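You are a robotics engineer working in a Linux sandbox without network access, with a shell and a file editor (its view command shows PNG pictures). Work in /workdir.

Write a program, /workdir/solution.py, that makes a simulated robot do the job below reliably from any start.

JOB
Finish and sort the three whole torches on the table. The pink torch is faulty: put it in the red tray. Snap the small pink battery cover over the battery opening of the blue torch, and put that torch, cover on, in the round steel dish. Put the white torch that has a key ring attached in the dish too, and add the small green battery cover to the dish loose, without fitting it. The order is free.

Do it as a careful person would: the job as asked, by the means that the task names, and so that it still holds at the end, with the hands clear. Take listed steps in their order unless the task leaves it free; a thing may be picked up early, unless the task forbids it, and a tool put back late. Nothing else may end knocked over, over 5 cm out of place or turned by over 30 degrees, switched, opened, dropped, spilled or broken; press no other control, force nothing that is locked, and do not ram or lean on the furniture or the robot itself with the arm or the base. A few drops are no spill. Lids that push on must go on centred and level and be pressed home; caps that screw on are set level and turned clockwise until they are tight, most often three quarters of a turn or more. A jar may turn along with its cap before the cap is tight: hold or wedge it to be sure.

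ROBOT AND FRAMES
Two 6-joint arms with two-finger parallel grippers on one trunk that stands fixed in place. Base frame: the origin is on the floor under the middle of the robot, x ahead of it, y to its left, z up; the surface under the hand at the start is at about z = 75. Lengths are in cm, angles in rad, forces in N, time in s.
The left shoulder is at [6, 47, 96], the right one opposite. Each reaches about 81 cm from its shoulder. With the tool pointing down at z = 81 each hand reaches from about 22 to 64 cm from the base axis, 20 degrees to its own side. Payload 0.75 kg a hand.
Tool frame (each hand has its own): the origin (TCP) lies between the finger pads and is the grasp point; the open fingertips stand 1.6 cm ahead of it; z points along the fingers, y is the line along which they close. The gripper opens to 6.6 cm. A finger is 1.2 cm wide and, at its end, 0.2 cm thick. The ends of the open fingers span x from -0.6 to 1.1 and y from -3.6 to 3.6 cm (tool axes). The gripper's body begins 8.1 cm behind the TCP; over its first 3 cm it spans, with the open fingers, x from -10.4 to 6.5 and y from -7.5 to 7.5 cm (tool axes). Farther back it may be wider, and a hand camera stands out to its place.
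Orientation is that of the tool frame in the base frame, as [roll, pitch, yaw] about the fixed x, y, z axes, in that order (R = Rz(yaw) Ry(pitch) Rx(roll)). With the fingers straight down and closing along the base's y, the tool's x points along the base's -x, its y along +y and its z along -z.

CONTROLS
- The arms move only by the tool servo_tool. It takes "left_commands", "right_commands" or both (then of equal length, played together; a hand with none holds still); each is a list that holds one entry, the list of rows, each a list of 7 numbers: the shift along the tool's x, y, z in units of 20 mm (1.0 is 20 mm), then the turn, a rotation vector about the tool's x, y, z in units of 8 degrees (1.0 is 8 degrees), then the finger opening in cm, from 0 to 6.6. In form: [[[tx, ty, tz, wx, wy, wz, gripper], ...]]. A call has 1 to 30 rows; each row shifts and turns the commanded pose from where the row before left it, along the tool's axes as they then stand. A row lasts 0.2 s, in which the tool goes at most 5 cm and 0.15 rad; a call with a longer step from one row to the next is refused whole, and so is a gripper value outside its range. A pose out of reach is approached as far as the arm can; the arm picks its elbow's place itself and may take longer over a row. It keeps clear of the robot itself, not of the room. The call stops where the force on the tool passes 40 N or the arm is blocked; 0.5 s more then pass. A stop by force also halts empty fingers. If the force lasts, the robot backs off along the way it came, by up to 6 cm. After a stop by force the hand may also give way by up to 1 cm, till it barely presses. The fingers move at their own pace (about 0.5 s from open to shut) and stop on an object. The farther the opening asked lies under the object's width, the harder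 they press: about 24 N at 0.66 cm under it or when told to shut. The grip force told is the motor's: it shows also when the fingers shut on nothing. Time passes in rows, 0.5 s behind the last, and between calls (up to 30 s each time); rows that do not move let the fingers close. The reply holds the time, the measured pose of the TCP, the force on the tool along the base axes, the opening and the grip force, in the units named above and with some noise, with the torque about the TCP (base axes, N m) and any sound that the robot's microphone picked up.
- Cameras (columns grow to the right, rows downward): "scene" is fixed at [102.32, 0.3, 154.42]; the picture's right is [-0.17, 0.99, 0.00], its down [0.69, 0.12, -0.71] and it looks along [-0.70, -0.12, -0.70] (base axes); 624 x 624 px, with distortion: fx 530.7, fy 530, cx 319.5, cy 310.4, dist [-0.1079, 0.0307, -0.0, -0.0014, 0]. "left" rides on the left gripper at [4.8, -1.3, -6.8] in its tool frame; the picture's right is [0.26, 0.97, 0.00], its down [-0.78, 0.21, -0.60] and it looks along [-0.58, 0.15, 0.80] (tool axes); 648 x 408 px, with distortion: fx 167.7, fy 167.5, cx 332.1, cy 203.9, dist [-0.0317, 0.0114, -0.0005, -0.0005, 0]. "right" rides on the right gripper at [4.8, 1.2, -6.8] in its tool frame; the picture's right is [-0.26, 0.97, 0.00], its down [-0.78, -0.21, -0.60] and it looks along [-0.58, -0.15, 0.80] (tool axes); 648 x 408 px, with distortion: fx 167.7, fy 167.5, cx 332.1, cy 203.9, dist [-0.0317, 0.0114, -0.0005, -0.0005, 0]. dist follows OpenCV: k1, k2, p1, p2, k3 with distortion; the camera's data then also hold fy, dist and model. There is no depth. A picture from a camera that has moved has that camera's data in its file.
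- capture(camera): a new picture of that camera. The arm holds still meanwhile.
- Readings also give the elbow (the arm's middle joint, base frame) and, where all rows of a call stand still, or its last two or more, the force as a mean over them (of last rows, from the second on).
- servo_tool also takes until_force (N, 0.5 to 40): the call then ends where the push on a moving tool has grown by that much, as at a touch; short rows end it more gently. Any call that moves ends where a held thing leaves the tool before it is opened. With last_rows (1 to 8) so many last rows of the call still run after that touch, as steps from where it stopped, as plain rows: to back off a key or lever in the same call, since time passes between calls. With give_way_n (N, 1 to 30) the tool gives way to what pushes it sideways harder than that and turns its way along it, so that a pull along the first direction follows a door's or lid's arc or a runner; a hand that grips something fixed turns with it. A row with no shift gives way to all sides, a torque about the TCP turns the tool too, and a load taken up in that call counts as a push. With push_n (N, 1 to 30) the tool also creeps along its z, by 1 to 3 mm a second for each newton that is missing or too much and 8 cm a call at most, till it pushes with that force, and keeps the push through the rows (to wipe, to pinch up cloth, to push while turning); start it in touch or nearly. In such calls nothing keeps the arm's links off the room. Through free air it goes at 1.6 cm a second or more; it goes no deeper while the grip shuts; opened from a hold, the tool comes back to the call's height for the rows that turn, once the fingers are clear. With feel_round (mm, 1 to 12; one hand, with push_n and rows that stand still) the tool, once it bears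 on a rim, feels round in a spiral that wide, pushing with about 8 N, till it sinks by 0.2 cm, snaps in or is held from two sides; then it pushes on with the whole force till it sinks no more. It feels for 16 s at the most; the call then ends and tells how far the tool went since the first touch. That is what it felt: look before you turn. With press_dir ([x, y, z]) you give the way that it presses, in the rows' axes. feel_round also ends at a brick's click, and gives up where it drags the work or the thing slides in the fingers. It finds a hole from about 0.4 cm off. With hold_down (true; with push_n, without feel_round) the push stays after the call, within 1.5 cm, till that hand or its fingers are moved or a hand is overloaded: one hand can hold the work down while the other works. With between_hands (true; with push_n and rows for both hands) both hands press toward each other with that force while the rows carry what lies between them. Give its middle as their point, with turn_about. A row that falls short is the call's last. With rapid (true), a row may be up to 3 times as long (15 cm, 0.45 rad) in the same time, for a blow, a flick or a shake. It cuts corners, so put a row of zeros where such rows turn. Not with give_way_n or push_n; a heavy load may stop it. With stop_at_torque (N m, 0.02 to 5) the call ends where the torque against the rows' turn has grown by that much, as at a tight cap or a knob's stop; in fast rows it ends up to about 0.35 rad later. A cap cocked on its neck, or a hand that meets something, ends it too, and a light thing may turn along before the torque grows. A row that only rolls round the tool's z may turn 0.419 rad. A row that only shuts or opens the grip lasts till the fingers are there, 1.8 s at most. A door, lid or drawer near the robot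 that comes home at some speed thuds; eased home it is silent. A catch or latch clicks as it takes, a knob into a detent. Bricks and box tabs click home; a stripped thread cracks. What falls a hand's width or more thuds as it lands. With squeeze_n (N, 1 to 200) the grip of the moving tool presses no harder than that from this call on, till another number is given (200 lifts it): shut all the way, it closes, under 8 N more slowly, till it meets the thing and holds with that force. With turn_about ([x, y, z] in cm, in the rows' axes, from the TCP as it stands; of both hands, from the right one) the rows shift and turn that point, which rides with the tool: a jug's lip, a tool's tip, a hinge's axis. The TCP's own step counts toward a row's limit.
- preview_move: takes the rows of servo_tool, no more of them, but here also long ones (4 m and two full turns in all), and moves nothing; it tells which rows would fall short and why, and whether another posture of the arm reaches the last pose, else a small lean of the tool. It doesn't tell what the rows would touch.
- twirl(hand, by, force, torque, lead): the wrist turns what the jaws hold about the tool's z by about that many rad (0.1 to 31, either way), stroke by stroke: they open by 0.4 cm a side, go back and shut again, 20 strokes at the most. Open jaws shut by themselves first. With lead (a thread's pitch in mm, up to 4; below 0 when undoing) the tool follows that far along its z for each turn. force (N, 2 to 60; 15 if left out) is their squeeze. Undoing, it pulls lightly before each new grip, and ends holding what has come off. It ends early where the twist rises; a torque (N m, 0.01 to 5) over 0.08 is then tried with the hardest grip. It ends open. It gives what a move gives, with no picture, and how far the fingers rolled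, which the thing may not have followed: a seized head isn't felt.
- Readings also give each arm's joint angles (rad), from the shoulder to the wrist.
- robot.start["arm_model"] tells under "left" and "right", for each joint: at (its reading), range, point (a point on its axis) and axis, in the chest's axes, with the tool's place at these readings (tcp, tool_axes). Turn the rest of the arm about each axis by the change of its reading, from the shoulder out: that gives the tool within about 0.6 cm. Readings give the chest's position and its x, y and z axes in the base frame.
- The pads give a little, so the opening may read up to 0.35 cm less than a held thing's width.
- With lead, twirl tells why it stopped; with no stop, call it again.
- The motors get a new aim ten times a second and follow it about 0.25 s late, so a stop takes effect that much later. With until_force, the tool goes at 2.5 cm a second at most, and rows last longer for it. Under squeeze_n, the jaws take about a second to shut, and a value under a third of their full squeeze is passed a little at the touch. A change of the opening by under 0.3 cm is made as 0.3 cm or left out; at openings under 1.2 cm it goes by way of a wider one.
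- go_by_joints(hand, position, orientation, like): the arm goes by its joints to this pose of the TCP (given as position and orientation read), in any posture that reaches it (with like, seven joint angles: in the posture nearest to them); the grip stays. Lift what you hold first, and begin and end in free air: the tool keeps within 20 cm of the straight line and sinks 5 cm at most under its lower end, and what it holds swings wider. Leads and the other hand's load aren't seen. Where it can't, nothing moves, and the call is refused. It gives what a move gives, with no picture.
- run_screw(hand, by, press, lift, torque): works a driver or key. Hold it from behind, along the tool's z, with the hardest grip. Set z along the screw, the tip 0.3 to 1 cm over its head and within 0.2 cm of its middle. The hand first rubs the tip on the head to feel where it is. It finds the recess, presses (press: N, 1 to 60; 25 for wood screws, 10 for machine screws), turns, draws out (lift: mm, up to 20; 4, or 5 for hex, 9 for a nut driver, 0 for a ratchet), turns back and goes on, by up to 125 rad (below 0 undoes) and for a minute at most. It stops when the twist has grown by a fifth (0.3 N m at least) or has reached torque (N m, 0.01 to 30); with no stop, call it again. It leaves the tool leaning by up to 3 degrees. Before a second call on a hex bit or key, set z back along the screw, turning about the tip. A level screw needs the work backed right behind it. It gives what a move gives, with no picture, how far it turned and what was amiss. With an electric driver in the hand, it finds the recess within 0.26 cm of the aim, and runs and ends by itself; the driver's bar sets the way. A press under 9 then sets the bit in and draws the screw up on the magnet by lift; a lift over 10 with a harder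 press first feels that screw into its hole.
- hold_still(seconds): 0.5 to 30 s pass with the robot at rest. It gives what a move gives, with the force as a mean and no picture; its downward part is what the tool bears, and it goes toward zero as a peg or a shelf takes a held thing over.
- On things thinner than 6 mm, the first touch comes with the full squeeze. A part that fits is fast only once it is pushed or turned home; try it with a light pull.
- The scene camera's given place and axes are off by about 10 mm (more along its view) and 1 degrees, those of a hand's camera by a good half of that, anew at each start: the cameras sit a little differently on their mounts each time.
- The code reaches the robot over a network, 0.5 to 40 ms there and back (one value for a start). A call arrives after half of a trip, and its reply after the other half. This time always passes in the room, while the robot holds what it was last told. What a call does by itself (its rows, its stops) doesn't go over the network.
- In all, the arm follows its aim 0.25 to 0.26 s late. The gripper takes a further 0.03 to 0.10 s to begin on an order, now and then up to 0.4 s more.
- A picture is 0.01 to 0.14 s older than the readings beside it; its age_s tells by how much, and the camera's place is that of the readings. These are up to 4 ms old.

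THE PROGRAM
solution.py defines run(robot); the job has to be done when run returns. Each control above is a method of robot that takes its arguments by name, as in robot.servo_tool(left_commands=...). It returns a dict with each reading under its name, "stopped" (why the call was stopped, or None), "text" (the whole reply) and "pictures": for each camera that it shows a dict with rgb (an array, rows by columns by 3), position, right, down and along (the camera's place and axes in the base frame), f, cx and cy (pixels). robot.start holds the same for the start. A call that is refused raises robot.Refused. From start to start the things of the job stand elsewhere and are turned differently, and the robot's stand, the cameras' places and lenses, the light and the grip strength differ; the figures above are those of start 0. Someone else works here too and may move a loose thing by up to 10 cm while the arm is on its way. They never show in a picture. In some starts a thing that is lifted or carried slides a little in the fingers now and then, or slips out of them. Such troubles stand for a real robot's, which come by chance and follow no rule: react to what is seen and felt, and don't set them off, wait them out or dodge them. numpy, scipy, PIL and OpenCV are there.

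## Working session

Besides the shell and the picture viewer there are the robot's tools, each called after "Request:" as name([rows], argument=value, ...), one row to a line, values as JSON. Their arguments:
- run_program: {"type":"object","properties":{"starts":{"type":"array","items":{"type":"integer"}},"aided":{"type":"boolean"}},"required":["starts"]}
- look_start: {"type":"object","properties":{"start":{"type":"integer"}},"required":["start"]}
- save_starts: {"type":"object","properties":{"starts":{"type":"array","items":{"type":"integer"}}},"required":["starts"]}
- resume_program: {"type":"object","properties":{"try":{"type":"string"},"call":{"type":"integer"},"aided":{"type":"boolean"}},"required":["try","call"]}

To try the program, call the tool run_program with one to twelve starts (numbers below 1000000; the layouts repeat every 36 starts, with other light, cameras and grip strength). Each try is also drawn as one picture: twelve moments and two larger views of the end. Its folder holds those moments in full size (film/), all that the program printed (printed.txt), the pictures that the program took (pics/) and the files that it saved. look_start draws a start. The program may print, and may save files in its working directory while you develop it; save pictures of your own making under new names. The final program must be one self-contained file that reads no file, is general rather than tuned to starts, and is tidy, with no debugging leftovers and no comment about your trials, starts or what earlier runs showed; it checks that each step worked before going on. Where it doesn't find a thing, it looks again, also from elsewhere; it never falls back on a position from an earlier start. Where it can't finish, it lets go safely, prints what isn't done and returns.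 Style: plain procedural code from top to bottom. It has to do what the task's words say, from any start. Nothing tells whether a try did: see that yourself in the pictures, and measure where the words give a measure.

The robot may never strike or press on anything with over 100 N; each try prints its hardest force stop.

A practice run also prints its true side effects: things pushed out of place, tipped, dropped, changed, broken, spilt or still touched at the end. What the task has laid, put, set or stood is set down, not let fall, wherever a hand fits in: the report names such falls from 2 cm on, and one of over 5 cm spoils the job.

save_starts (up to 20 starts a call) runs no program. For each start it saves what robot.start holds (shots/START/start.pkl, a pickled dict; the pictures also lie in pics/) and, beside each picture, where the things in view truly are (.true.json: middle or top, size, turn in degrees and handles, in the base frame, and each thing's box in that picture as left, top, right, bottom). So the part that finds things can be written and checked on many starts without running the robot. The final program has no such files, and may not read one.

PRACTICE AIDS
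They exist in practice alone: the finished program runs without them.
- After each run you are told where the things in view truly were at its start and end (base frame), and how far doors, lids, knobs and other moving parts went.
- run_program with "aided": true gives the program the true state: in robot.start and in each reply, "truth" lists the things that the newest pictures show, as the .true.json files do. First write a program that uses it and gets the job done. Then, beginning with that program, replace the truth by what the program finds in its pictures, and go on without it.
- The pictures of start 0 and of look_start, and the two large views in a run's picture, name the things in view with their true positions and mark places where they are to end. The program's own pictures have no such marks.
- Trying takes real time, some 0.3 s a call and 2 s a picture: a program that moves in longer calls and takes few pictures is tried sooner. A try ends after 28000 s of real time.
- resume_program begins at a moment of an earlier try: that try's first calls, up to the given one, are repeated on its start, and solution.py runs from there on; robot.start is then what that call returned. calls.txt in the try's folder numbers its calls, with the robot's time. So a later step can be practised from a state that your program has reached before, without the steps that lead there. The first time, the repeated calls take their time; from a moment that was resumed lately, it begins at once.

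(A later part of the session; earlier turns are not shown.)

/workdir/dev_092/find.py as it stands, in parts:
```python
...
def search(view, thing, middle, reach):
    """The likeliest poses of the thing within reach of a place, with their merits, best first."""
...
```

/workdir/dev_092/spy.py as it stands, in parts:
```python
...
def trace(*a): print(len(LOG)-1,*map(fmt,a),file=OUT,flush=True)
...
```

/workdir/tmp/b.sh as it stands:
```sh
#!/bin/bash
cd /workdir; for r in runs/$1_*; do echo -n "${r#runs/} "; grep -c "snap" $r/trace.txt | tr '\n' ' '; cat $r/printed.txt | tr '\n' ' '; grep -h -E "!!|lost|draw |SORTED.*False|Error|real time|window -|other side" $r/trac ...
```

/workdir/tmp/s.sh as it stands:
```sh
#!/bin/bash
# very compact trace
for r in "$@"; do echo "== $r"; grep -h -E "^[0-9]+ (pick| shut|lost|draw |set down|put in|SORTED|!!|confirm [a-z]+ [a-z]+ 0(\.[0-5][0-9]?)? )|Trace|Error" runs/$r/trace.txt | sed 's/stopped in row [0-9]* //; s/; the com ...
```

Request:
run_program(starts=[3012,3013,3014,3015,3016,3017,3018,3019,3020,3021,3022,3023])

```text
start 3012: the program ran to its end; ended at 488 s after 252 calls; force stops 0; side effects: none; picture: runs/094_start3012/film.png
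truly, at the start (base frame, cm): torch middle [45.2, -4.4, 76.5], turned -79.0 degrees; red reject tray middle [26.9, 32.8, 76.7], turned -19.0 degrees; covered torch middle [32.0, 14.4, 76.5], turned -159.0 degrees; steel parts dish middle [40.3, -19.2, 76.7], turned 114.0 degrees; battery cover middle [24.9, -7.6, 75.2], turned 147.0 degrees; torch middle [59.9, -22.9, 76.2], turned -69.0 degrees; battery cover middle [30.0, 10.0, 75.2], turned 90.0 degrees; mating upper half middle [52.0, 13.8, 75.7], turned 41.0 degrees; lower shell middle [53.5, 9.9, 75.7], turned 71.0 degrees; light module middle [53.4, 3.9, 75.7], turned -131.0 degrees; light module middle [53.1, -2.0, 75.5], turned -96.0 degrees; mating upper half middle [58.0, 9.4, 75.7], turned -166.0 degrees; light module middle [56.6, 2.3, 75.7], turned -106.0 degrees; mating upper half middle [59.1, 6.4, 75.9], turned 112.0 degrees; light module middle [57.3, -0.5, 75.7], turned 59.0 degrees; mating upper half middle [59.9, 13.5, 75.5], turned 161.0 degrees
truly, at the end (base frame, cm): torch middle [28.1, 34.9, 76.6], turned 144.0 degrees; red reject tray middle [26.9, 32.8, 76.7], turned -19.0 degrees; covered torch middle [41.5, -19.4, 76.6], turned 47.0 degrees; steel parts dish middle [40.4, -18.8, 76.7], turned 116.0 degrees; torch middle [38.9, -16.7, 76.6], turned -134.0 degrees; press lever middle [48.9, 51.2, 100.2], turned to -0.0 degrees (shut 0.0, open 100.0); press ram middle [54.0, 47.0, 91.0], slid to -0.0 (shut 0.0, open 5.2); battery cover middle [39.6, -18.9, 76.7], turned 47.0 degrees; index card middle [46.0, -57.0, 75.1], turned 90.0 degrees; microfibre cloth middle [24.8, -66.3, 75.3], its own corners [[35.7, -76.5, 75.3], [35.2, -56.0, 75.3], [14.6, -56.5, 75.3], [15.1, -76.9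, 75.4]], 100% lying open; hair tie middle [61.7, -36.2, 81.1], turned 90.0 degrees; screw jar middle [41.0, 66.0, 78.0], turned 90.0 degrees; tuck box lid middle [62.0, -37.0, 80.4], turned to -0.0 degrees (shut 0.0, open 150.0); tuck box middle [61.7, -37.0, 77.7], turned 90.0 degrees; mating upper half middle [52.0, 13.8, 75.7], turned 41.0 degrees; sponge middle [59.5, -56.0, 76.6]
truly, parts that move: press lever turns from 0 (shut) to 100 (open) degrees: -0 at the start, -0 to -0 on the way, -0 at the end; press ram slides from 0 (shut) to 52 (open) mm: -0 at the start, -0 to -0 on the way, -0 at the end; tuck box lid turns from 0 (shut) to 150 (open) degrees: -0 at the start, -0 to -0 on the way, -0 at the end; screwdriver direction slider slides from 0 (shut) to 7 (open) mm: 0 at the start, 0 to 0 on the way, 0 at the end; screwdriver run key slides from 0 (shut) to 2 (open) mm: -0 at the start, -0 to -0 on the way, -0 at the end; module switch slides from 0 (shut) to 0 (open) mm: -0 at the start, -0 to -0 on the way, -0 at the end; torch button slides from 0 (shut) to 1 (open) mm: -0 at the start, -0 to -0 on the way, -0 at the end

start 3013: the program ran to its end; ended at 618 s after 313 calls; force stops 0; side effects: none; picture: runs/094_start3013/film.png
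truly, at the start (base frame, cm): torch middle [44.9, 0.6, 76.5], turned -107.0 degrees; red reject tray middle [35.4, 28.5, 76.7], turned -124.0 degrees; covered torch middle [34.9, -8.0, 76.5], turned -167.0 degrees; steel parts dish middle [45.7, -24.4, 76.7], turned 53.0 degrees; battery cover middle [33.4, -24.4, 75.2], turned 2.0 degrees; torch middle [59.9, -27.9, 76.2], turned -69.0 degrees; battery cover middle [30.0, 5.0, 75.2], turned 90.0 degrees; mating upper half middle [52.0, 8.8, 75.7], turned 41.0 degrees; lower shell middle [53.5, 4.9, 75.7], turned 71.0 degrees; light module middle [53.4, -1.1, 75.7], turned -131.0 degrees; hair tie middle [61.7, -41.2, 81.1], turned 90.0 degrees; light module middle [53.1, -7.0, 75.5], turned -96.0 degrees; light module middle [57.0, -10.9, 75.5], turned -80.0 degrees; tuck box lid middle [62.0, -42.0, 80.4], turned to -0.0 degrees (shut 0.0, open 150.0); mating upper half middle [58.0, 4.3, 75.7], turned -166.0 degrees; light module middle [56.6, -2.7, 75.7], turned -106.0 degrees
truly, at the end (base frame, cm): torch middle [36.0, 30.6, 76.6], turned -24.0 degrees; red reject tray middle [35.4, 28.5, 76.7], turned -124.0 degrees; covered torch middle [45.9, -25.9, 76.7], turned 33.0 degrees; steel parts dish middle [45.7, -24.4, 76.7], turned 53.0 degrees; torch middle [44.6, -22.7, 76.7], turned -143.0 degrees; press lever middle [48.9, 46.2, 100.2], turned to -0.0 degrees (shut 0.0, open 100.0); press ram middle [54.0, 42.0, 91.0], slid to -0.0 (shut 0.0, open 5.2); battery cover middle [44.2, -25.2, 77.7], turned 34.0 degrees; screw jar middle [41.0, 61.0, 78.0], turned 90.0 degrees; hair tie middle [61.7, -41.2, 81.1], turned 90.0 degrees; index card middle [46.0, -62.0, 75.1], turned 90.0 degrees; tuck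 box lid middle [62.0, -42.0, 80.4], turned to -0.0 degrees (shut 0.0, open 150.0); tuck box middle [61.7, -42.0, 77.7], turned 90.0 degrees; microfibre cloth middle [24.8, -71.3, 75.3], its own corners [[35.6, -81.5, 75.3], [35.1, -61.1, 75.3], [14.5, -61.5, 75.3], [15.0, -81.9, 75.4]], 100% lying open; mating upper half middle [52.0, 8.8, 75.7], turned 41.0 degrees
truly, parts that move: tuck box lid turns from 0 (shut) to 150 (open) degrees: -0 at the start, -0 to -0 on the way, -0 at the end; press lever turns from 0 (shut) to 100 (open) degrees: -0 at the start, -0 to -0 on the way, -0 at the end; press ram slides from 0 (shut) to 52 (open) mm: -0 at the start, -0 to -0 on the way, -0 at the end; screwdriver direction slider slides from 0 (shut) to 7 (open) mm: 0 at the start, 0 to 0 on the way, 0 at the end; screwdriver run key slides from 0 (shut) to 2 (open) mm: -0 at the start, -0 to -0 on the way, -0 at the end; module switch slides from 0 (shut) to 0 (open) mm: -0 at the start, -0 to -0 on the way, -0 at the end; torch button slides from 0 (shut) to 1 (open) mm: -0 at the start, -0 to -0 on the way, -0 at the end

start 3014: the program ran to its end; ended at 639 s after 401 calls; force stops 0; side effects: none; picture: runs/094_start3014/film.png
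truly, at the start (base frame, cm): torch middle [52.9, 3.4, 76.5], turned 104.0 degrees; red reject tray middle [36.5, 26.0, 76.7], turned -19.0 degrees; covered torch middle [28.0, 1.5, 76.5], turned 34.0 degrees; steel parts dish middle [53.2, -13.4, 76.7], turned 108.0 degrees; battery cover middle [31.3, -18.6, 75.2], turned -162.0 degrees; torch middle [69.9, -27.9, 76.2], turned -69.0 degrees; battery cover middle [40.0, 5.0, 75.2], turned 90.0 degrees; light module middle [63.1, -7.0, 75.5], turned -96.0 degrees; mating upper half middle [62.0, 8.8, 75.7], turned 41.0 degrees; light module middle [63.4, -1.1, 75.7], turned -131.0 degrees; press lever middle [58.9, 46.2, 100.2], turned to -0.0 degrees (shut 0.0, open 100.0); light module middle [67.0, -10.9, 75.5], turned -80.0 degrees; light module middle [67.3, -5.5, 75.7], turned 59.0 degrees; lower shell middle [63.5, 4.9, 75.7], turned 71.0 degrees; light module middle [66.6, -2.7, 75.7], turned -106.0 degrees; press ram middle [64.0, 42.0, 91.0], slid to -0.0 (shut 0.0, open 5.2)
truly, at the end (base frame, cm): torch middle [34.4, 25.0, 76.6], turned 118.0 degrees; red reject tray middle [36.5, 26.0, 76.7], turned -19.0 degrees; covered torch middle [54.0, -14.9, 76.7], turned 39.0 degrees; steel parts dish middle [53.2, -13.4, 76.7], turned 107.0 degrees; torch middle [52.7, -12.2, 76.7], turned 29.0 degrees; press lever middle [58.9, 46.2, 100.2], turned to -0.0 degrees (shut 0.0, open 100.0); press ram middle [64.0, 42.0, 91.0], slid to -0.0 (shut 0.0, open 5.2); screw jar middle [51.0, 61.0, 78.0], turned 90.0 degrees; battery cover middle [52.4, -14.4, 78.0], turned 40.0 degrees; microfibre cloth middle [34.8, -71.3, 75.3], its own corners [[45.6, -81.5, 75.3], [45.1, -61.1, 75.3], [24.5, -61.5, 75.3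], [25.0, -81.9, 75.4]], 100% lying open
truly, parts that move: press lever turns from 0 (shut) to 100 (open) degrees: -0 at the start, -0 to -0 on the way, -0 at the end; press ram slides from 0 (shut) to 52 (open) mm: -0 at the start, -0 to -0 on the way, -0 at the end; screwdriver direction slider slides from 0 (shut) to 7 (open) mm: 0 at the start, 0 to 0 on the way, 0 at the end; tuck box lid turns from 0 (shut) to 150 (open) degrees: -0 at the start, -0 to -0 on the way, -0 at the end; torch button slides from 0 (shut) to 1 (open) mm: -0 at the start, -0 to -0 on the way, -0 at the end; module switch slides from 0 (shut) to 0 (open) mm: -0 at the start, -0 to -0 on the way, -0 at the end

start 3015: the program ran to its end; ended at 500 s after 257 calls; force stops 0; side effects: none; picture: runs/094_start3015/film.png
truly, at the start (base frame, cm): torch middle [54.0, -7.3, 76.5], turned 109.0 degrees; red reject tray middle [38.2, 31.1, 76.7], turned -6.0 degrees; covered torch middle [27.7, -8.4, 76.5], turned -154.0 degrees; steel parts dish middle [54.8, -27.0, 76.7], turned -119.0 degrees; battery cover middle [30.6, -24.0, 75.2], turned 174.0 degrees; torch middle [69.9, -27.9, 76.2], turned -69.0 degrees; battery cover middle [40.0, 5.0, 75.2], turned 90.0 degrees; mating upper half middle [62.0, 8.8, 75.7], turned 41.0 degrees; lower shell middle [63.5, 4.9, 75.7], turned 71.0 degrees; light module middle [63.4, -1.1, 75.7], turned -131.0 degrees; light module middle [63.1, -7.0, 75.5], turned -96.0 degrees; light module middle [66.6, -2.7, 75.7], turned -106.0 degrees; mating upper half middle [68.0, 4.3, 75.7], turned -166.0 degrees; light module middle [67.3, -5.5, 75.7], turned 59.0 degrees; mating upper half middle [69.1, 1.3, 75.9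], turned 112.0 degrees; mating upper half middle [69.9, 8.5, 75.5], turned 161.0 degrees
truly, at the end (base frame, cm): torch middle [37.9, 32.7, 76.6], turned 162.0 degrees; red reject tray middle [38.2, 31.1, 76.7], turned -6.0 degrees; covered torch middle [55.6, -29.8, 76.9], turned 29.0 degrees; steel parts dish middle [54.8, -27.0, 76.7], turned -119.0 degrees; battery cover middle [54.8, -27.0, 75.6], turned 179.0 degrees; torch middle [54.2, -25.8, 76.8], turned 26.0 degrees; press lever middle [58.9, 46.2, 100.2], turned to -0.0 degrees (shut 0.0, open 100.0); battery cover middle [55.1, -30.4, 78.8], turned 28.0 degrees; press ram middle [64.0, 42.0, 91.0], slid to -0.0 (shut 0.0, open 5.2); screw jar middle [51.0, 61.0, 78.0], turned 90.0 degrees; microfibre cloth middle [34.8, -71.3, 75.3], its own corners [[45.6, -81.5, 75.3], [45.1, -61.1, 75.3], [24.5, -61.5, 75.3], [25.0, -81.9, 75.4]], 100% lying open
truly, parts that move: press lever turns from 0 (shut) to 100 (open) degrees: -0 at the start, -0 to -0 on the way, -0 at the end; press ram slides from 0 (shut) to 52 (open) mm: -0 at the start, -0 to -0 on the way, -0 at the end; tuck box lid turns from 0 (shut) to 150 (open) degrees: -0 at the start, -0 to -0 on the way, -0 at the end; module switch slides from 0 (shut) to 0 (open) mm: -0 at the start, -0 to -0 on the way, -0 at the end; torch button slides from 0 (shut) to 1 (open) mm: -0 at the start, -0 to -0 on the way, -0 at the end

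start 3016: the program ran to its end; ended at 484 s after 247 calls; force stops 0; side effects: none; picture: runs/094_start3016/film.png
truly, at the start (base frame, cm): torch middle [43.2, 9.6, 76.5], turned -87.0 degrees; red reject tray middle [31.6, 27.9, 76.7], turned 59.0 degrees; covered torch middle [26.6, -12.1, 76.5], turned -134.0 degrees; steel parts dish middle [46.7, -9.3, 76.7], turned -86.0 degrees; battery cover middle [32.8, -23.2, 75.2], turned -170.0 degrees; torch middle [64.9, -27.9, 76.2], turned -69.0 degrees; battery cover middle [35.0, 5.0, 75.2], turned 90.0 degrees; mating upper half middle [57.0, 8.8, 75.7], turned 41.0 degrees; lower shell middle [58.5, 4.9, 75.7], turned 71.0 degrees; light module middle [58.4, -1.1, 75.7], turned -131.0 degrees; mating upper half middle [63.0, 4.3, 75.7], turned -166.0 degrees; light module middle [58.1, -7.0, 75.5], turned -96.0 degrees; light module middle [61.6, -2.7, 75.7], turned -106.0 degrees; mating upper half middle [64.9, 8.5, 75.5], turned 161.0 degrees; mating upper half middle [64.1, 1.3, 75.9], turned 112.0 degrees; press lever middle [53.9, 46.2, 100.2], turned to -0.0 degrees (shut 0.0, open 100.0)
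truly, at the end (base frame, cm): torch middle [30.0, 25.9, 76.6], turned -35.0 degrees; red reject tray middle [31.6, 27.9, 76.7], turned 59.0 degrees; covered torch middle [48.3, -10.9, 76.9], turned 55.0 degrees; steel parts dish middle [46.7, -9.3, 76.7], turned -86.0 degrees; battery cover middle [46.6, -9.2, 75.6], turned -130.0 degrees; torch middle [45.9, -8.0, 76.7], turned 28.0 degrees; press lever middle [53.9, 46.2, 100.2], turned to -0.0 degrees (shut 0.0, open 100.0); press ram middle [59.0, 42.0, 91.0], slid to -0.0 (shut 0.0, open 5.2); screw jar middle [46.0, 61.0, 78.0], turned 90.0 degrees; battery cover middle [47.5, -11.2, 78.7], turned 57.0 degrees; microfibre cloth middle [29.8, -71.3, 75.3], its own corners [[40.6, -81.5, 75.3], [40.1, -61.1, 75.3], [19.5, -61.5, 75.3], [20.0, -81.9, 75.4]], 100% lying open; index card middle [51.0, -62.0, 75.1], turned 90.0 degrees; hair tie middle [66.7, -41.2, 81.1], turned 90.0 degrees; tuck box lid middle [67.0, -42.0, 80.4], turned to -0.0 degrees (shut 0.0, open 150.0)
truly, parts that move: press lever turns from 0 (shut) to 100 (open) degrees: -0 at the start, -0 to -0 on the way, -0 at the end; press ram slides from 0 (shut) to 52 (open) mm: -0 at the start, -0 to -0 on the way, -0 at the end; screwdriver run key slides from 0 (shut) to 2 (open) mm: -0 at the start, -0 to -0 on the way, -0 at the end; screwdriver direction slider slides from 0 (shut) to 7 (open) mm: 0 at the start, 0 to 0 on the way, 0 at the end; tuck box lid turns from 0 (shut) to 150 (open) degrees: -0 at the start, -0 to -0 on the way, -0 at the end; torch button slides from 0 (shut) to 1 (open) mm: -0 at the start, -0 to -0 on the way, -0 at the end; module switch slides from 0 (shut) to 0 (open) mm: -0 at the start, -0 to -0 on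 the way, -0 at the end

start 3017: the program ran to its end; ended at 439 s after 228 calls; force stops 0; side effects: none; picture: runs/094_start3017/film.png
truly, at the start (base frame, cm): torch middle [40.5, 3.6, 76.5], turned 139.0 degrees; red reject tray middle [31.4, 27.6, 76.7], turned 166.0 degrees; covered torch middle [21.5, -18.1, 76.5], turned 171.0 degrees; steel parts dish middle [47.7, -26.6, 76.7], turned -108.0 degrees; battery cover middle [31.1, -16.9, 75.2], turned 5.0 degrees; torch middle [59.9, -32.9, 76.2], turned -69.0 degrees; battery cover middle [30.0, 0.0, 75.2], turned 90.0 degrees; hair tie middle [61.7, -46.2, 81.1], turned 90.0 degrees; tuck box lid middle [62.0, -47.0, 80.4], turned to -0.0 degrees (shut 0.0, open 150.0); tuck box middle [61.7, -47.0, 77.7], turned 90.0 degrees; index card middle [46.0, -67.0, 75.1], turned 90.0 degrees; tumbler lid middle [73.7, -41.6, 92.5], turned 90.0 degrees; mating upper half middle [52.0, 3.8, 75.7], turned 41.0 degrees; sponge middle [59.5, -66.0, 76.6]; lower shell middle [53.5, -0.1, 75.7], turned 71.0 degrees; light module middle [53.4, -6.1, 75.7], turned -131.0 degrees
truly, at the end (base frame, cm): torch middle [33.6, 31.1, 77.0], turned 153.0 degrees; red reject tray middle [31.4, 27.6, 76.7], turned 166.0 degrees; covered torch middle [48.1, -28.5, 76.6], turned 33.0 degrees; steel parts dish middle [47.7, -26.6, 76.7], turned -109.0 degrees; torch middle [46.9, -25.0, 76.6], turned -149.0 degrees; press lever middle [48.9, 41.2, 100.2], turned to -0.0 degrees (shut 0.0, open 100.0); press ram middle [54.0, 37.0, 91.0], slid to -0.0 (shut 0.0, open 5.2); battery cover middle [46.3, -27.5, 77.0], turned 33.0 degrees; hair tie middle [61.7, -46.2, 81.1], turned 90.0 degrees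; tuck box lid middle [62.0, -47.0, 80.4], turned to -0.0 degrees (shut 0.0, open 150.0); tuck box middle [61.7, -47.0, 77.7], turned 90.0 degrees; index card middle [46.0, -67.0, 75.1], turned 90.0 degrees; light module middle [53.1, -12.0, 75.5], turned -96.0 degrees; light module middle [57.0, -15.9, 75.5], turned -80.0 degrees; pliers middle [24.9, 73.8, 75.8], turned 180.0 degrees
truly, parts that move: tuck box lid turns from 0 (shut) to 150 (open) degrees: -0 at the start, -0 to -0 on the way, -0 at the end; press lever turns from 0 (shut) to 100 (open) degrees: -0 at the start, -0 to -0 on the way, -0 at the end; press ram slides from 0 (shut) to 52 (open) mm: -0 at the start, -0 to -0 on the way, -0 at the end; screwdriver direction slider slides from 0 (shut) to 7 (open) mm: 0 at the start, 0 to 0 on the way, 0 at the end; screwdriver run key slides from 0 (shut) to 2 (open) mm: -0 at the start, -0 to -0 on the way, -0 at the end; torch button slides from 0 (shut) to 1 (open) mm: -0 at the start, -0 to -0 on the way, -0 at the end; module switch slides from 0 (shut) to 0 (open) mm: -0 at the start, -0 to -0 on the way, -0 at the end

start 3018: the program ran to its end; ended at 525 s after 274 calls; force stops 0; side effects: none; picture: runs/094_start3018/film.png
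truly, at the start (base frame, cm): torch middle [48.1, 2.4, 76.5], turned -122.0 degrees; red reject tray middle [37.7, 38.4, 76.7], turned 19.0 degrees; covered torch middle [21.6, -3.0, 76.5], turned -102.0 degrees; steel parts dish middle [43.9, -17.5, 76.7], turned 82.0 degrees; battery cover middle [38.6, -31.6, 75.2], turned -164.0 degrees; torch middle [64.9, -22.9, 76.2], turned -69.0 degrees; battery cover middle [35.0, 10.0, 75.2], turned 90.0 degrees; mating upper half middle [57.0, 13.8, 75.7], turned 41.0 degrees; lower shell middle [58.5, 9.9, 75.7], turned 71.0 degrees; light module middle [58.4, 3.9, 75.7], turned -131.0 degrees; hair tie middle [66.7, -36.2, 81.1], turned 90.0 degrees; light module middle [58.1, -2.0, 75.5], turned -96.0 degrees; tuck box lid middle [67.0, -37.0, 80.4], turned to -0.0 degrees (shut 0.0, open 150.0); light module middle [61.6, 2.3, 75.7], turned -106.0 degrees; light module middle [62.0, -5.9, 75.5], turned -80.0 degrees; mating upper half middle [63.0, 9.3, 75.7], turned -166.0 degrees
truly, at the end (base frame, cm): torch middle [38.1, 41.4, 76.6], turned -30.0 degrees; red reject tray middle [37.7, 38.4, 76.7], turned 19.0 degrees; covered torch middle [45.2, -18.1, 76.7], turned 47.0 degrees; steel parts dish middle [43.9, -17.5, 76.7], turned 82.0 degrees; battery cover middle [44.0, -17.6, 75.6], turned 43.0 degrees; torch middle [43.4, -15.6, 76.8], turned -136.0 degrees; press lever middle [53.9, 51.2, 100.2], turned to -0.0 degrees (shut 0.0, open 100.0); battery cover middle [43.6, -17.7, 77.9], turned 46.0 degrees; press ram middle [59.0, 47.0, 91.0], slid to -0.0 (shut 0.0, open 5.2); microfibre cloth middle [29.8, -66.3, 75.3], its own corners [[40.6, -76.5, 75.3], [40.1, -56.1, 75.3], [19.5, -56.5, 75.3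], [20.0, -76.9, 75.4]], 100% lying open; index card middle [51.0, -57.0, 75.1], turned 90.0 degrees; hair tie middle [66.7, -36.2, 81.1], turned 90.0 degrees; tuck box lid middle [67.0, -37.0, 80.4], turned to -0.0 degrees (shut 0.0, open 150.0)
truly, parts that move: tuck box lid turns from 0 (shut) to 150 (open) degrees: -0 at the start, -0 to -0 on the way, -0 at the end; press lever turns from 0 (shut) to 100 (open) degrees: -0 at the start, -0 to -0 on the way, -0 at the end; press ram slides from 0 (shut) to 52 (open) mm: -0 at the start, -0 to -0 on the way, -0 at the end; screwdriver direction slider slides from 0 (shut) to 7 (open) mm: 0 at the start, 0 to 0 on the way, 0 at the end; module switch slides from 0 (shut) to 0 (open) mm: -0 at the start, -0 to -0 on the way, -0 at the end; screwdriver run key slides from 0 (shut) to 2 (open) mm: -0 at the start, -0 to -0 on the way, -0 at the end; torch button slides from 0 (shut) to 1 (open) mm: -0 at the start, -0 to -0 on the way, -0 at the end

start 3019: the program ran to its end; ended at 605 s after 309 calls; force stops 0; side effects: none; picture: runs/094_start3019/film.png
truly, at the start (base frame, cm): torch middle [39.9, -5.6, 76.5], turned -86.0 degrees; red reject tray middle [31.5, 15.3, 76.7], turned 7.0 degrees; covered torch middle [20.9, -10.9, 76.5], turned -27.0 degrees; steel parts dish middle [42.7, -30.3, 76.7], turned 155.0 degrees; battery cover middle [26.3, -41.0, 75.2], turned 28.0 degrees; torch middle [59.9, -32.9, 76.2], turned -69.0 degrees; hair tie middle [61.7, -46.2, 81.1], turned 90.0 degrees; tuck box lid middle [62.0, -47.0, 80.4], turned to -0.0 degrees (shut 0.0, open 150.0); battery cover middle [30.0, 0.0, 75.2], turned 90.0 degrees; tuck box middle [61.7,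 -47.0, 77.7], turned 90.0 degrees; tumbler lid middle [73.7, -41.6, 92.5], turned 90.0 degrees; drinking tumbler middle [73.7, -41.6, 83.4], turned 90.0 degrees; sponge middle [59.5, -66.0, 76.6]; index card middle [46.0, -67.0, 75.1], turned 90.0 degrees; mating upper half middle [52.0, 3.8, 75.7], turned 41.0 degrees; lower shell middle [53.5, -0.1, 75.7], turned 71.0 degrees
truly, at the end (base frame, cm): torch middle [32.9, 16.0, 76.6], turned -48.0 degrees; red reject tray middle [31.5, 15.3, 76.7], turned 7.0 degrees; covered torch middle [43.8, -33.1, 76.8], turned 38.0 degrees; steel parts dish middle [42.7, -30.3, 76.7], turned 155.0 degrees; battery cover middle [42.9, -30.6, 75.6], turned 27.0 degrees; torch middle [41.8, -28.9, 76.6], turned -148.0 degrees; press lever middle [48.9, 41.2, 100.2], turned to -0.0 degrees (shut 0.0, open 100.0); battery cover middle [43.8, -34.2, 78.6], turned 38.0 degrees; press ram middle [54.0, 37.0, 91.0], slid to -0.0 (shut 0.0, open 5.2); screw jar middle [41.0, 56.0, 78.0], turned 90.0 degrees; hair tie middle [61.7, -46.2, 81.1], turned 90.0 degrees; tuck box lid middle [62.0, -47.0, 80.4], turned to -0.0 degrees (shut 0.0, open 150.0); tuck box middle [61.7, -47.0, 77.7], turned 90.0 degrees; index card middle [46.0, -67.0, 75.1], turned 90.0 degrees; module switch middle [53.0, -13.2, 76.3], slid to -0.0 (shut 0.0, open 0.0); light module middle [53.1, -12.0, 75.5], turned -96.0 degrees
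truly, parts that move: tuck box lid turns from 0 (shut) to 150 (open) degrees: -0 at the start, -0 to -0 on the way, -0 at the end; press lever turns from 0 (shut) to 100 (open) degrees: -0 at the start, -0 to -0 on the way, -0 at the end; press ram slides from 0 (shut) to 52 (open) mm: -0 at the start, -0 to -0 on the way, -0 at the end; screwdriver run key slides from 0 (shut) to 2 (open) mm: -0 at the start, -0 to -0 on the way, -0 at the end; screwdriver direction slider slides from 0 (shut) to 7 (open) mm: 0 at the start, 0 to 0 on the way, 0 at the end; tester power slider slides from 0 (shut) to 10 (open) mm: 0 at the start, 0 to 0 on the way, 0 at the end; torch button slides from 0 (shut) to 1 (open) mm: -0 at the start, -0 to -0 on the way, -0 at the end; module switch slides from 0 (shut) to 0 (open) mm: -0 at the start, -0 to -0 on the way, -0 at the end

start 3020: the program ran to its end; ended at 910 s after 456 calls; force stops 0; side effects: none; picture: runs/094_start3020/film.png
truly, at the start (base frame, cm): torch middle [44.4, 4.6, 76.5], turned 70.0 degrees; red reject tray middle [27.5, 3.7, 76.7], turned -174.0 degrees; covered torch middle [24.3, -16.4, 76.5], turned -108.0 degrees; steel parts dish middle [44.3, -20.6, 76.7], turned 179.0 degrees; battery cover middle [30.4, -38.9, 75.2], turned -106.0 degrees; torch middle [64.9, -32.9, 76.2], turned -69.0 degrees; battery cover middle [35.0, 0.0, 75.2], turned 90.0 degrees; mating upper half middle [57.0, 3.8, 75.7], turned 41.0 degrees; lower shell middle [58.5, -0.1, 75.7], turned 71.0 degrees; light module middle [58.4, -6.1, 75.7], turned -131.0 degrees; light module middle [58.1, -12.0, 75.5], turned -96.0 degrees; light module middle [61.6, -7.7, 75.7], turned -106.0 degrees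; mating upper half middle [63.0, -0.7, 75.7], turned -166.0 degrees; light module middle [62.3, -10.5, 75.7], turned 59.0 degrees; mating upper half middle [64.1, -3.7, 75.9], turned 112.0 degrees; mating upper half middle [64.9, 3.5, 75.5], turned 161.0 degrees
truly, at the end (base frame, cm): torch middle [28.7, 5.8, 76.6], turned 126.0 degrees; red reject tray middle [27.5, 3.7, 76.7], turned -174.0 degrees; covered torch middle [44.6, -21.6, 76.7], turned -160.0 degrees; steel parts dish middle [44.3, -20.6, 76.7], turned 179.0 degrees; battery cover middle [44.3, -20.7, 75.6], turned -145.0 degrees; torch middle [43.1, -19.0, 76.7], turned 13.0 degrees; press lever middle [53.9, 41.2, 100.2], turned to -0.0 degrees (shut 0.0, open 100.0); press ram middle [59.0, 37.0, 91.0], slid to -0.0 (shut 0.0, open 5.2); battery cover middle [45.0, -19.9, 77.9], turned -159.0 degrees; screw jar middle [46.0, 56.0, 78.0], turned 90.0 degrees; hair tie middle [66.7, -46.2, 81.1], turned 90.0 degrees; pliers middle [29.9, 73.8, 75.8], turned 180.0 degrees; tuck box lid middle [67.0, -47.0, 80.4], turned to -0.0 degrees (shut 0.0, open 150.0)
truly, parts that move: press lever turns from 0 (shut) to 100 (open) degrees: -0 at the start, -0 to -0 on the way, -0 at the end; press ram slides from 0 (shut) to 52 (open) mm: -0 at the start, -0 to -0 on the way, -0 at the end; tuck box lid turns from 0 (shut) to 150 (open) degrees: -0 at the start, -0 to -0 on the way, -0 at the end; screwdriver direction slider slides from 0 (shut) to 7 (open) mm: 0 at the start, 0 to 0 on the way, 0 at the end; screwdriver run key slides from 0 (shut) to 2 (open) mm: -0 at the start, -0 to -0 on the way, -0 at the end; torch button slides from 0 (shut) to 1 (open) mm: -0 at the start, -0 to -0 on the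 way, -0 at the end; module switch slides from 0 (shut) to 0 (open) mm: -0 at the start, -0 to -0 on the way, -0 at the end
The pink cover has slipped out of the fingers.
The pink cover has slipped out of the fingers.

start 3021: the program ran to its end; ended at 545 s after 283 calls; force stops 0; side effects: none; picture: runs/094_start3021/film.png
truly, at the start (base frame, cm): torch middle [45.5, -4.2, 76.5], turned 47.0 degrees; red reject tray middle [32.0, 24.4, 76.7], turned 54.0 degrees; covered torch middle [25.9, -1.2, 76.5], turned 85.0 degrees; steel parts dish middle [44.3, -20.2, 76.7], turned 112.0 degrees; battery cover middle [27.8, -15.9, 75.2], turned 165.0 degrees; torch middle [59.9, -27.9, 76.2], turned -69.0 degrees; battery cover middle [30.0, 5.0, 75.2], turned 90.0 degrees; mating upper half middle [52.0, 8.8, 75.7], turned 41.0 degrees; lower shell middle [53.5, 4.9, 75.7], turned 71.0 degrees; light module middle [53.4, -1.1, 75.7], turned -131.0 degrees; mating upper half middle [58.0, 4.4, 75.7], turned -166.0 degrees; light module middle [53.1, -7.0, 75.5], turned -96.0 degrees; light module middle [56.6, -2.7, 75.7], turned -106.0 degrees; mating upper half middle [59.1, 1.4, 75.9], turned 112.0 degrees; mating upper half middle [59.9, 8.5, 75.5], turned 161.0 degrees; light module middle [57.3, -5.5, 75.7], turned 59.0 degrees
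truly, at the end (base frame, cm): torch middle [33.0, 26.4, 76.6], turned 144.0 degrees; red reject tray middle [32.0, 24.4, 76.7], turned 54.0 degrees; covered torch middle [45.1, -21.8, 76.6], turned 46.0 degrees; steel parts dish middle [44.3, -20.2, 76.7], turned 112.0 degrees; torch middle [43.2, -18.8, 76.6], turned -138.0 degrees; press lever middle [48.9, 46.2, 100.2], turned to -0.0 degrees (shut 0.0, open 100.0); press ram middle [54.0, 42.0, 91.0], slid to -0.0 (shut 0.0, open 5.2); battery cover middle [43.2, -21.3, 77.2], turned 47.0 degrees; hair tie middle [61.7, -41.2, 81.1], turned 90.0 degrees; index card middle [46.0, -62.0, 75.1], turned 90.0 degrees; tuck box lid middle [62.0, -42.0, 80.4], turned to -0.0 degrees (shut 0.0, open 150.0); tuck box middle [61.7, -42.0, 77.7], turned 90.0 degrees; microfibre cloth middle [24.8, -71.3, 75.3], its own corners [[35.7, -81.5, 75.3], [35.2, -61.0, 75.3], [14.6, -61.5, 75.3], [15.1, -81.9, 75.4]], 100% lying open
truly, parts that move: press lever turns from 0 (shut) to 100 (open) degrees: -0 at the start, -0 to -0 on the way, -0 at the end; press ram slides from 0 (shut) to 52 (open) mm: -0 at the start, -0 to -0 on the way, -0 at the end; screwdriver direction slider slides from 0 (shut) to 7 (open) mm: 0 at the start, 0 to 0 on the way, 0 at the end; screwdriver run key slides from 0 (shut) to 2 (open) mm: -0 at the start, -0 to -0 on the way, -0 at the end; tuck box lid turns from 0 (shut) to 150 (open) degrees: -0 at the start, -0 to -0 on the way, -0 at the end; module switch slides from 0 (shut) to 0 (open) mm: -0 at the start, -0 to -0 on the way, -0 at the end; torch button slides from 0 (shut) to 1 (open) mm: -0 at the start, -0 to -0 on the way, -0 at the end

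start 3022: the program ran to its end; ended at 1910 s after 868 calls; force stops 0; side effects: none; picture: runs/094_start3022/film.png
truly, at the start (base frame, cm): torch middle [50.2, -2.5, 76.5], turned -87.0 degrees; red reject tray middle [27.2, 15.0, 76.7], turned 179.0 degrees; covered torch middle [29.7, -5.3, 76.5], turned 18.0 degrees; steel parts dish middle [52.4, -18.2, 76.7], turned -110.0 degrees; battery cover middle [35.1, -14.3, 75.2], turned 51.0 degrees; torch middle [69.9, -27.9, 76.2], turned -69.0 degrees; battery cover middle [40.0, 5.0, 75.2], turned 90.0 degrees
truly, at the end (base frame, cm): torch middle [28.7, 16.8, 76.6], turned 126.0 degrees; red reject tray middle [27.2, 15.0, 76.7], turned 179.0 degrees; covered torch middle [53.7, -19.2, 76.7], turned 43.0 degrees; steel parts dish middle [52.4, -18.2, 76.7], turned -110.0 degrees; torch middle [51.9, -16.6, 76.6], turned 34.0 degrees; press lever middle [58.9, 46.2, 100.2], turned to -0.0 degrees (shut 0.0, open 100.0); press ram middle [64.0, 42.0, 91.0], slid to -0.0 (shut 0.0, open 5.2); battery cover middle [52.0, -18.6, 77.7], turned 43.0 degrees; microfibre cloth middle [34.8, -71.3, 75.3], its own corners [[45.6, -81.5, 75.3], [45.1, -61.1, 75.3], [24.5, -61.5, 75.3], [25.0, -81.9, 75.4]], 100% lying open
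truly, parts that move: press lever turns from 0 (shut) to 100 (open) degrees: -0 at the start, -0 to -0 on the way, -0 at the end; press ram slides from 0 (shut) to 52 (open) mm: -0 at the start, -0 to -0 on the way, -0 at the end; screwdriver direction slider slides from 0 (shut) to 7 (open) mm: 0 at the start, 0 to 0 on the way, 0 at the end; tuck box lid turns from 0 (shut) to 150 (open) degrees: -0 at the start, -0 to -0 on the way, -0 at the end; torch button slides from 0 (shut) to 1 (open) mm: -0 at the start, -0 to -0 on the way, -0 at the end
The pink cover has slipped out of the fingers.
The pink cover has slipped out of the fingers.
The pink cover has slipped out of the fingers.
The pink cover has slipped out of the fingers.
The pink cover has slipped out of the fingers.
The pink cover has slipped out of the fingers.

start 3023: the program ran to its end; ended at 516 s after 274 calls; force stops 0; side effects: none; picture: runs/094_start3023/film.png
truly, at the start (base frame, cm): torch middle [42.5, 1.5, 76.5], turned -162.0 degrees; red reject tray middle [30.7, 25.7, 76.7], turned 105.0 degrees; covered torch middle [27.1, 3.1, 76.5], turned 49.0 degrees; steel parts dish middle [46.5, -21.5, 76.7], turned 113.0 degrees; battery cover middle [29.8, -32.1, 75.2], turned 134.0 degrees; torch middle [64.9, -22.9, 76.2], turned -69.0 degrees; battery cover middle [35.0, 10.0, 75.2], turned 90.0 degrees; light module middle [58.1, -2.0, 75.5], turned -96.0 degrees; light module middle [62.0, -5.9, 75.5], turned -80.0 degrees; hair tie middle [66.7, -36.2, 81.1], turned 90.0 degrees; tuck box lid middle [67.0, -37.0, 80.4], turned to -0.0 degrees (shut 0.0, open 150.0); light module middle [62.3, -0.5, 75.7], turned 59.0 degrees; light module middle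 [67.7, -10.7, 75.7], turned -17.0 degrees; light module middle [58.4, 3.9, 75.7], turned -131.0 degrees; mating upper half middle [57.0, 13.8, 75.7], turned 41.0 degrees; tuck box middle [66.7, -37.0, 77.7], turned 90.0 degrees
truly, at the end (base frame, cm): torch middle [28.9, 23.7, 76.6], turned -37.0 degrees; red reject tray middle [30.7, 25.7, 76.7], turned 105.0 degrees; covered torch middle [46.7, -24.2, 76.7], turned 16.0 degrees; steel parts dish middle [46.5, -21.5, 76.7], turned 113.0 degrees; battery cover middle [46.3, -21.5, 75.6], turned 23.0 degrees; torch middle [45.7, -20.1, 76.7], turned 12.0 degrees; press lever middle [53.9, 51.2, 100.2], turned to -0.0 degrees (shut 0.0, open 100.0); battery cover middle [46.2, -25.8, 77.9], turned 17.0 degrees; press ram middle [59.0, 47.0, 91.0], slid to -0.0 (shut 0.0, open 5.2); microfibre cloth middle [29.8, -66.3, 75.3], its own corners [[40.6, -76.5, 75.3], [40.1, -56.1, 75.3], [19.5, -56.5, 75.3], [20.0, -76.9, 75.4]], 100% lying open; index card middle [51.0, -57.0, 75.1], turned 90.0 degrees; screw jar middle [46.0, 66.0, 78.0], turned 90.0 degrees; hair tie middle [66.7, -36.2, 81.1], turned 90.0 degrees; tuck box lid middle [67.0, -37.0, 80.4], turned to -0.0 degrees (shut 0.0, open 150.0)
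truly, parts that move: tuck box lid turns from 0 (shut) to 150 (open) degrees: -0 at the start, -0 to -0 on the way, -0 at the end; press lever turns from 0 (shut) to 100 (open) degrees: -0 at the start, -0 to -0 on the way, -0 at the end; press ram slides from 0 (shut) to 52 (open) mm: -0 at the start, -0 to -0 on the way, -0 at the end; screwdriver direction slider slides from 0 (shut) to 7 (open) mm: 0 at the start, 0 to 0 on the way, 0 at the end; torch button slides from 0 (shut) to 1 (open) mm: -0 at the start, -0 to -0 on the way, -0 at the end
```

```bash
cd /workdir; tmp/b.sh 094 | sed 's/The [a-z ]* has slipped out of the fingers. //g' | cut -c1-500; W=400 tmp/s.sh 094_start3022 094_start3020 094_start3014
```

```text
094_start3012 1 252 |
094_start3013 1 313 |
094_start3014 1 401 |
094_start3015 1 257 |
094_start3016 1 247 |
094_start3017 1 228 |
094_start3018 1 63 SORTED green cover False False|274 |
094_start3019 1 309 |
094_start3020 1 110 draw left 11.5 3.7 |195 !! drop|195 lost pink cover 0.08|214 SORTED blue torch False False|286 !! drop|286 lost pink cover 0.0|307 SORTED blue torch False False|456 |
094_start3021 1 283 |
094_start3022 1 215 !! drop|215 lost pink cover 0.07|233 SORTED blue torch False False|242  other side |272  other side |301  other side |329  other side |345 !! drop|345 lost pink cover 0.0|350 SORTED blue torch False False|437 !! drop|437 lost pink cover 0.0|459 SORTED blue torch False False|483  other side |497 !! drop|497 lost pink cover 0.05|517  other side |532 !! drop|532 lost pink cover 0.0|661 !! drop|661 lost pink cover 0.0|682 SORTED blue torch False False|691  other side |868 |
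094_start3023 1 274 |
== 094_start3022
30 left pink-torch (180,30,15,2.35) shut 2.46 PUT => True True
58 right green-cover (180,0,0,-0.2) shut 1.2 PUT => True True
88 right white-torch (0,15,30,2.475) shut 2.51 PUT => True True
119 left pink-cover (0,-12,0,-0.2)
130 right blue-torch (180,0,0,2.2) shut 2.46 SET
156 right blue-torch (0,24,0,-1.1) shut 2.19 SET
181 right blue-torch (0,40,0,-1.1) shut 2.16
206 left pink-cover (180,-24,0,-0.2) shut 1.15 [215 !! (left hand): the held thing left the tool] [215 lost pink cover 0.07] SET => False False
236 left pink-cover (0,-12,0,-0.2)
248 right pink-cover (180,-40,0,0.6) shut 0.55
266 left pink-cover (0,-12,0,-0.2)
278 right pink-cover (180,-40,0,0.6) shut 0.39
295 left pink-cover (0,-12,0,-0.2)
307 right pink-cover (0,40,0,-0.6) shut 0.39
323 left pink-cover (0,-12,0,-0.2)
333 left pink-cover (180,-40,0,0.6) shut 1.2 SET [345 !! (left hand): the held thing left the tool] [345 lost pink cover 0.0] => False False
353 left pink-cover (0,-24,0,-0.2) [365 confirm blue torch 0.54 [100] <[32.19 -1.39 78.15] [ -86. 89. -125.]>] [371 confirm blue torch 0.58 [104] <[32.06 -1.53 78.14] [-27. 88. -91.]>]
403 right blue-torch (0,40,0,-1.1) shut 2.16
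427 left pink-cover (180,-24,0,-0.2) shut 1.17 [437 !! (left hand): the held thing left the tool] [437 lost pink cover 0.0] SET => False False
468 right pink-cover (180,12,0,-0.2)
477 right pink-cover (0,12,0,-0.2)
486 right pink-cover (180,-40,0,0.6) shut 1.08 SET [497 !! (right hand): the held thing left the tool] [497 lost pink cover 0.05]
511 right pink-cover (180,12,0,-0.2)
521 right pink-cover (180,-40,0,0.6) shut 1.1 SET [532 !! (right hand): the held thing left the tool] [532 lost pink cover 0.0]
540 left pink-cover (180,12,0,-0.2)
549 left pink-cover (180,12,0,-0.2) shut 1.2 SET
577 right blue-torch (0,24,0,-1.1) shut 2.16 SET
602 right blue-torch (0,24,0,-1.1) shut 3.04 SET
627 right blue-torch (0,40,0,-1.1) shut 2.16
651 left pink-cover (180,-24,0,-0.2) shut 1.17 [661 !! (left hand): the held thing left the tool] [661 lost pink cover 0.0] SET => False False
685 left pink-cover (0,-12,0,-0.2)
697 right pink-cover (180,-40,0,0.6) shut 1.2 SET
727 right pink-cover (180,0,0,-0.2)
736 right pink-cover (180,0,0,-0.2) shut 1.2 SET
759 right blue-torch (0,40,0,-1.1) shut 2.16
783 left pink-cover (180,-24,0,-0.2) shut 1.15 [850 !! heard: snap] PUT => True True

== 094_start3020
31 left pink-torch (0,-15,0,2.475) shut 2.44 PUT => True True
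58 right green-cover (0,0,0,-0.2) shut 1.18 PUT => True True
86 right white-torch (0,15,15,2.475) shut 2.46 PUT => True True
 [110 draw left 11.5 3.7 <[35.42 0.07 76.98] [-180. 0. -178.]> [1. 0.03 0. ]]
128 left pink-cover (0,-12,0,-0.2)
139 right blue-torch (0,24,0,-1.1) shut 2.16 SET
161 right blue-torch (0,40,0,-1.1) shut 2.16
184 left pink-cover (180,-24,0,-0.2) shut 1.15 [195 !! (left hand): the held thing left the tool] [195 lost pink cover 0.08] SET => False False
217 right pink-cover (180,0,0,-0.2)
226 right pink-cover (180,0,0,-0.2) shut 1.18 SET
248 right blue-torch (0,40,0,-1.1) shut 2.16
275 left pink-cover (180,-24,0,-0.2) shut 1.15 [286 !! (left hand): the held thing left the tool] [286 lost pink cover 0.0] SET => False False
310 right pink-cover (180,12,0,-0.2)
319 right pink-cover (180,12,0,-0.2) shut 1.15 SET
344 right blue-torch (0,40,0,-1.1) shut 2.16
370 left pink-cover (180,-24,0,-0.2) shut 1.18 [435 !! heard: snap] PUT => True True

== 094_start3014
30 left pink-torch (0,-30,0,2.55) shut 2.38 PUT => True True
57 right green-cover (0,0,0,-0.2) shut 1.2 PUT => True True
85 right white-torch (0,15,26,2.475) shut 2.48 PUT => True True
112 left pink-cover (0,-12,0,-0.2)
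121 left blue-torch (0,0,0,2.4) shut 2.46 SET
147 right blue-torch (0,24,0,-1.1) shut 2.16 SET
174 right blue-torch (0,40,0,-1.1) shut 2.16
197 left pink-cover (180,-24,0,-0.2) shut 1.2 [383 !! heard: snap] PUT => True True
```

```bash
cd /workdir; cat > tmp/slips.py <<'E'
import glob,re,sys
tot=0; rows=[]
for d in sorted(glob.glob('runs/08[5-9]_*')+glob.glob('runs/09*_*')):
    try: L=open(d+'/trace.txt').read().split('\n')
    except: continue
    cur=None; seq=''
    for l in L:
        m=re.search(r'pick (\w+) (\w+ \w+) \((.*)\)',l)
        if m: cur=m
        if ' shut ' in l and cur:
            w=l.split(); 
            if abs(float(w[2])+0.15-float(w[3]))<0.15+0.25*float(w[3]): seq+=' '+{'pink torch':'P','white torch':'W','blue torch':'B','pink cover':'p','green cover':'g'}[cur[2]]
        m=re.search(r'stopped in row (\d+).*held thing left',l)
        if m: seq+='!'+m[1]
    if seq: tot+=1
    if '!' in seq: print(d[5:],seq)
print(tot)
E
python tmp/slips.py
```

```text
085_start2012  B B p!1
086_start2016  P g!30 W B B B p
086_start2020  P g W B B p!11 p!4 p p!17 p B p
086_start2028  P g W B B p!1
087_start2034  P g!13 g W B p!8 p B p
087_start2036  P g W B B p!1
088_start2040  P g W B B p!5 B p
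088_start2045  P g!18 W B B p!1
091_start2054  P g W B B B B p!1
092_start2063  P g!13 g!5 g W B B p
092_start2070  P g!3 g W B B p!1
094_start3020  P g W B B p!8 p B p!9 p B p
094_start3022  P g W B B B p!6 p!5 B p!13 p!4 p!22 p B B B p!30 p p B p
75
```

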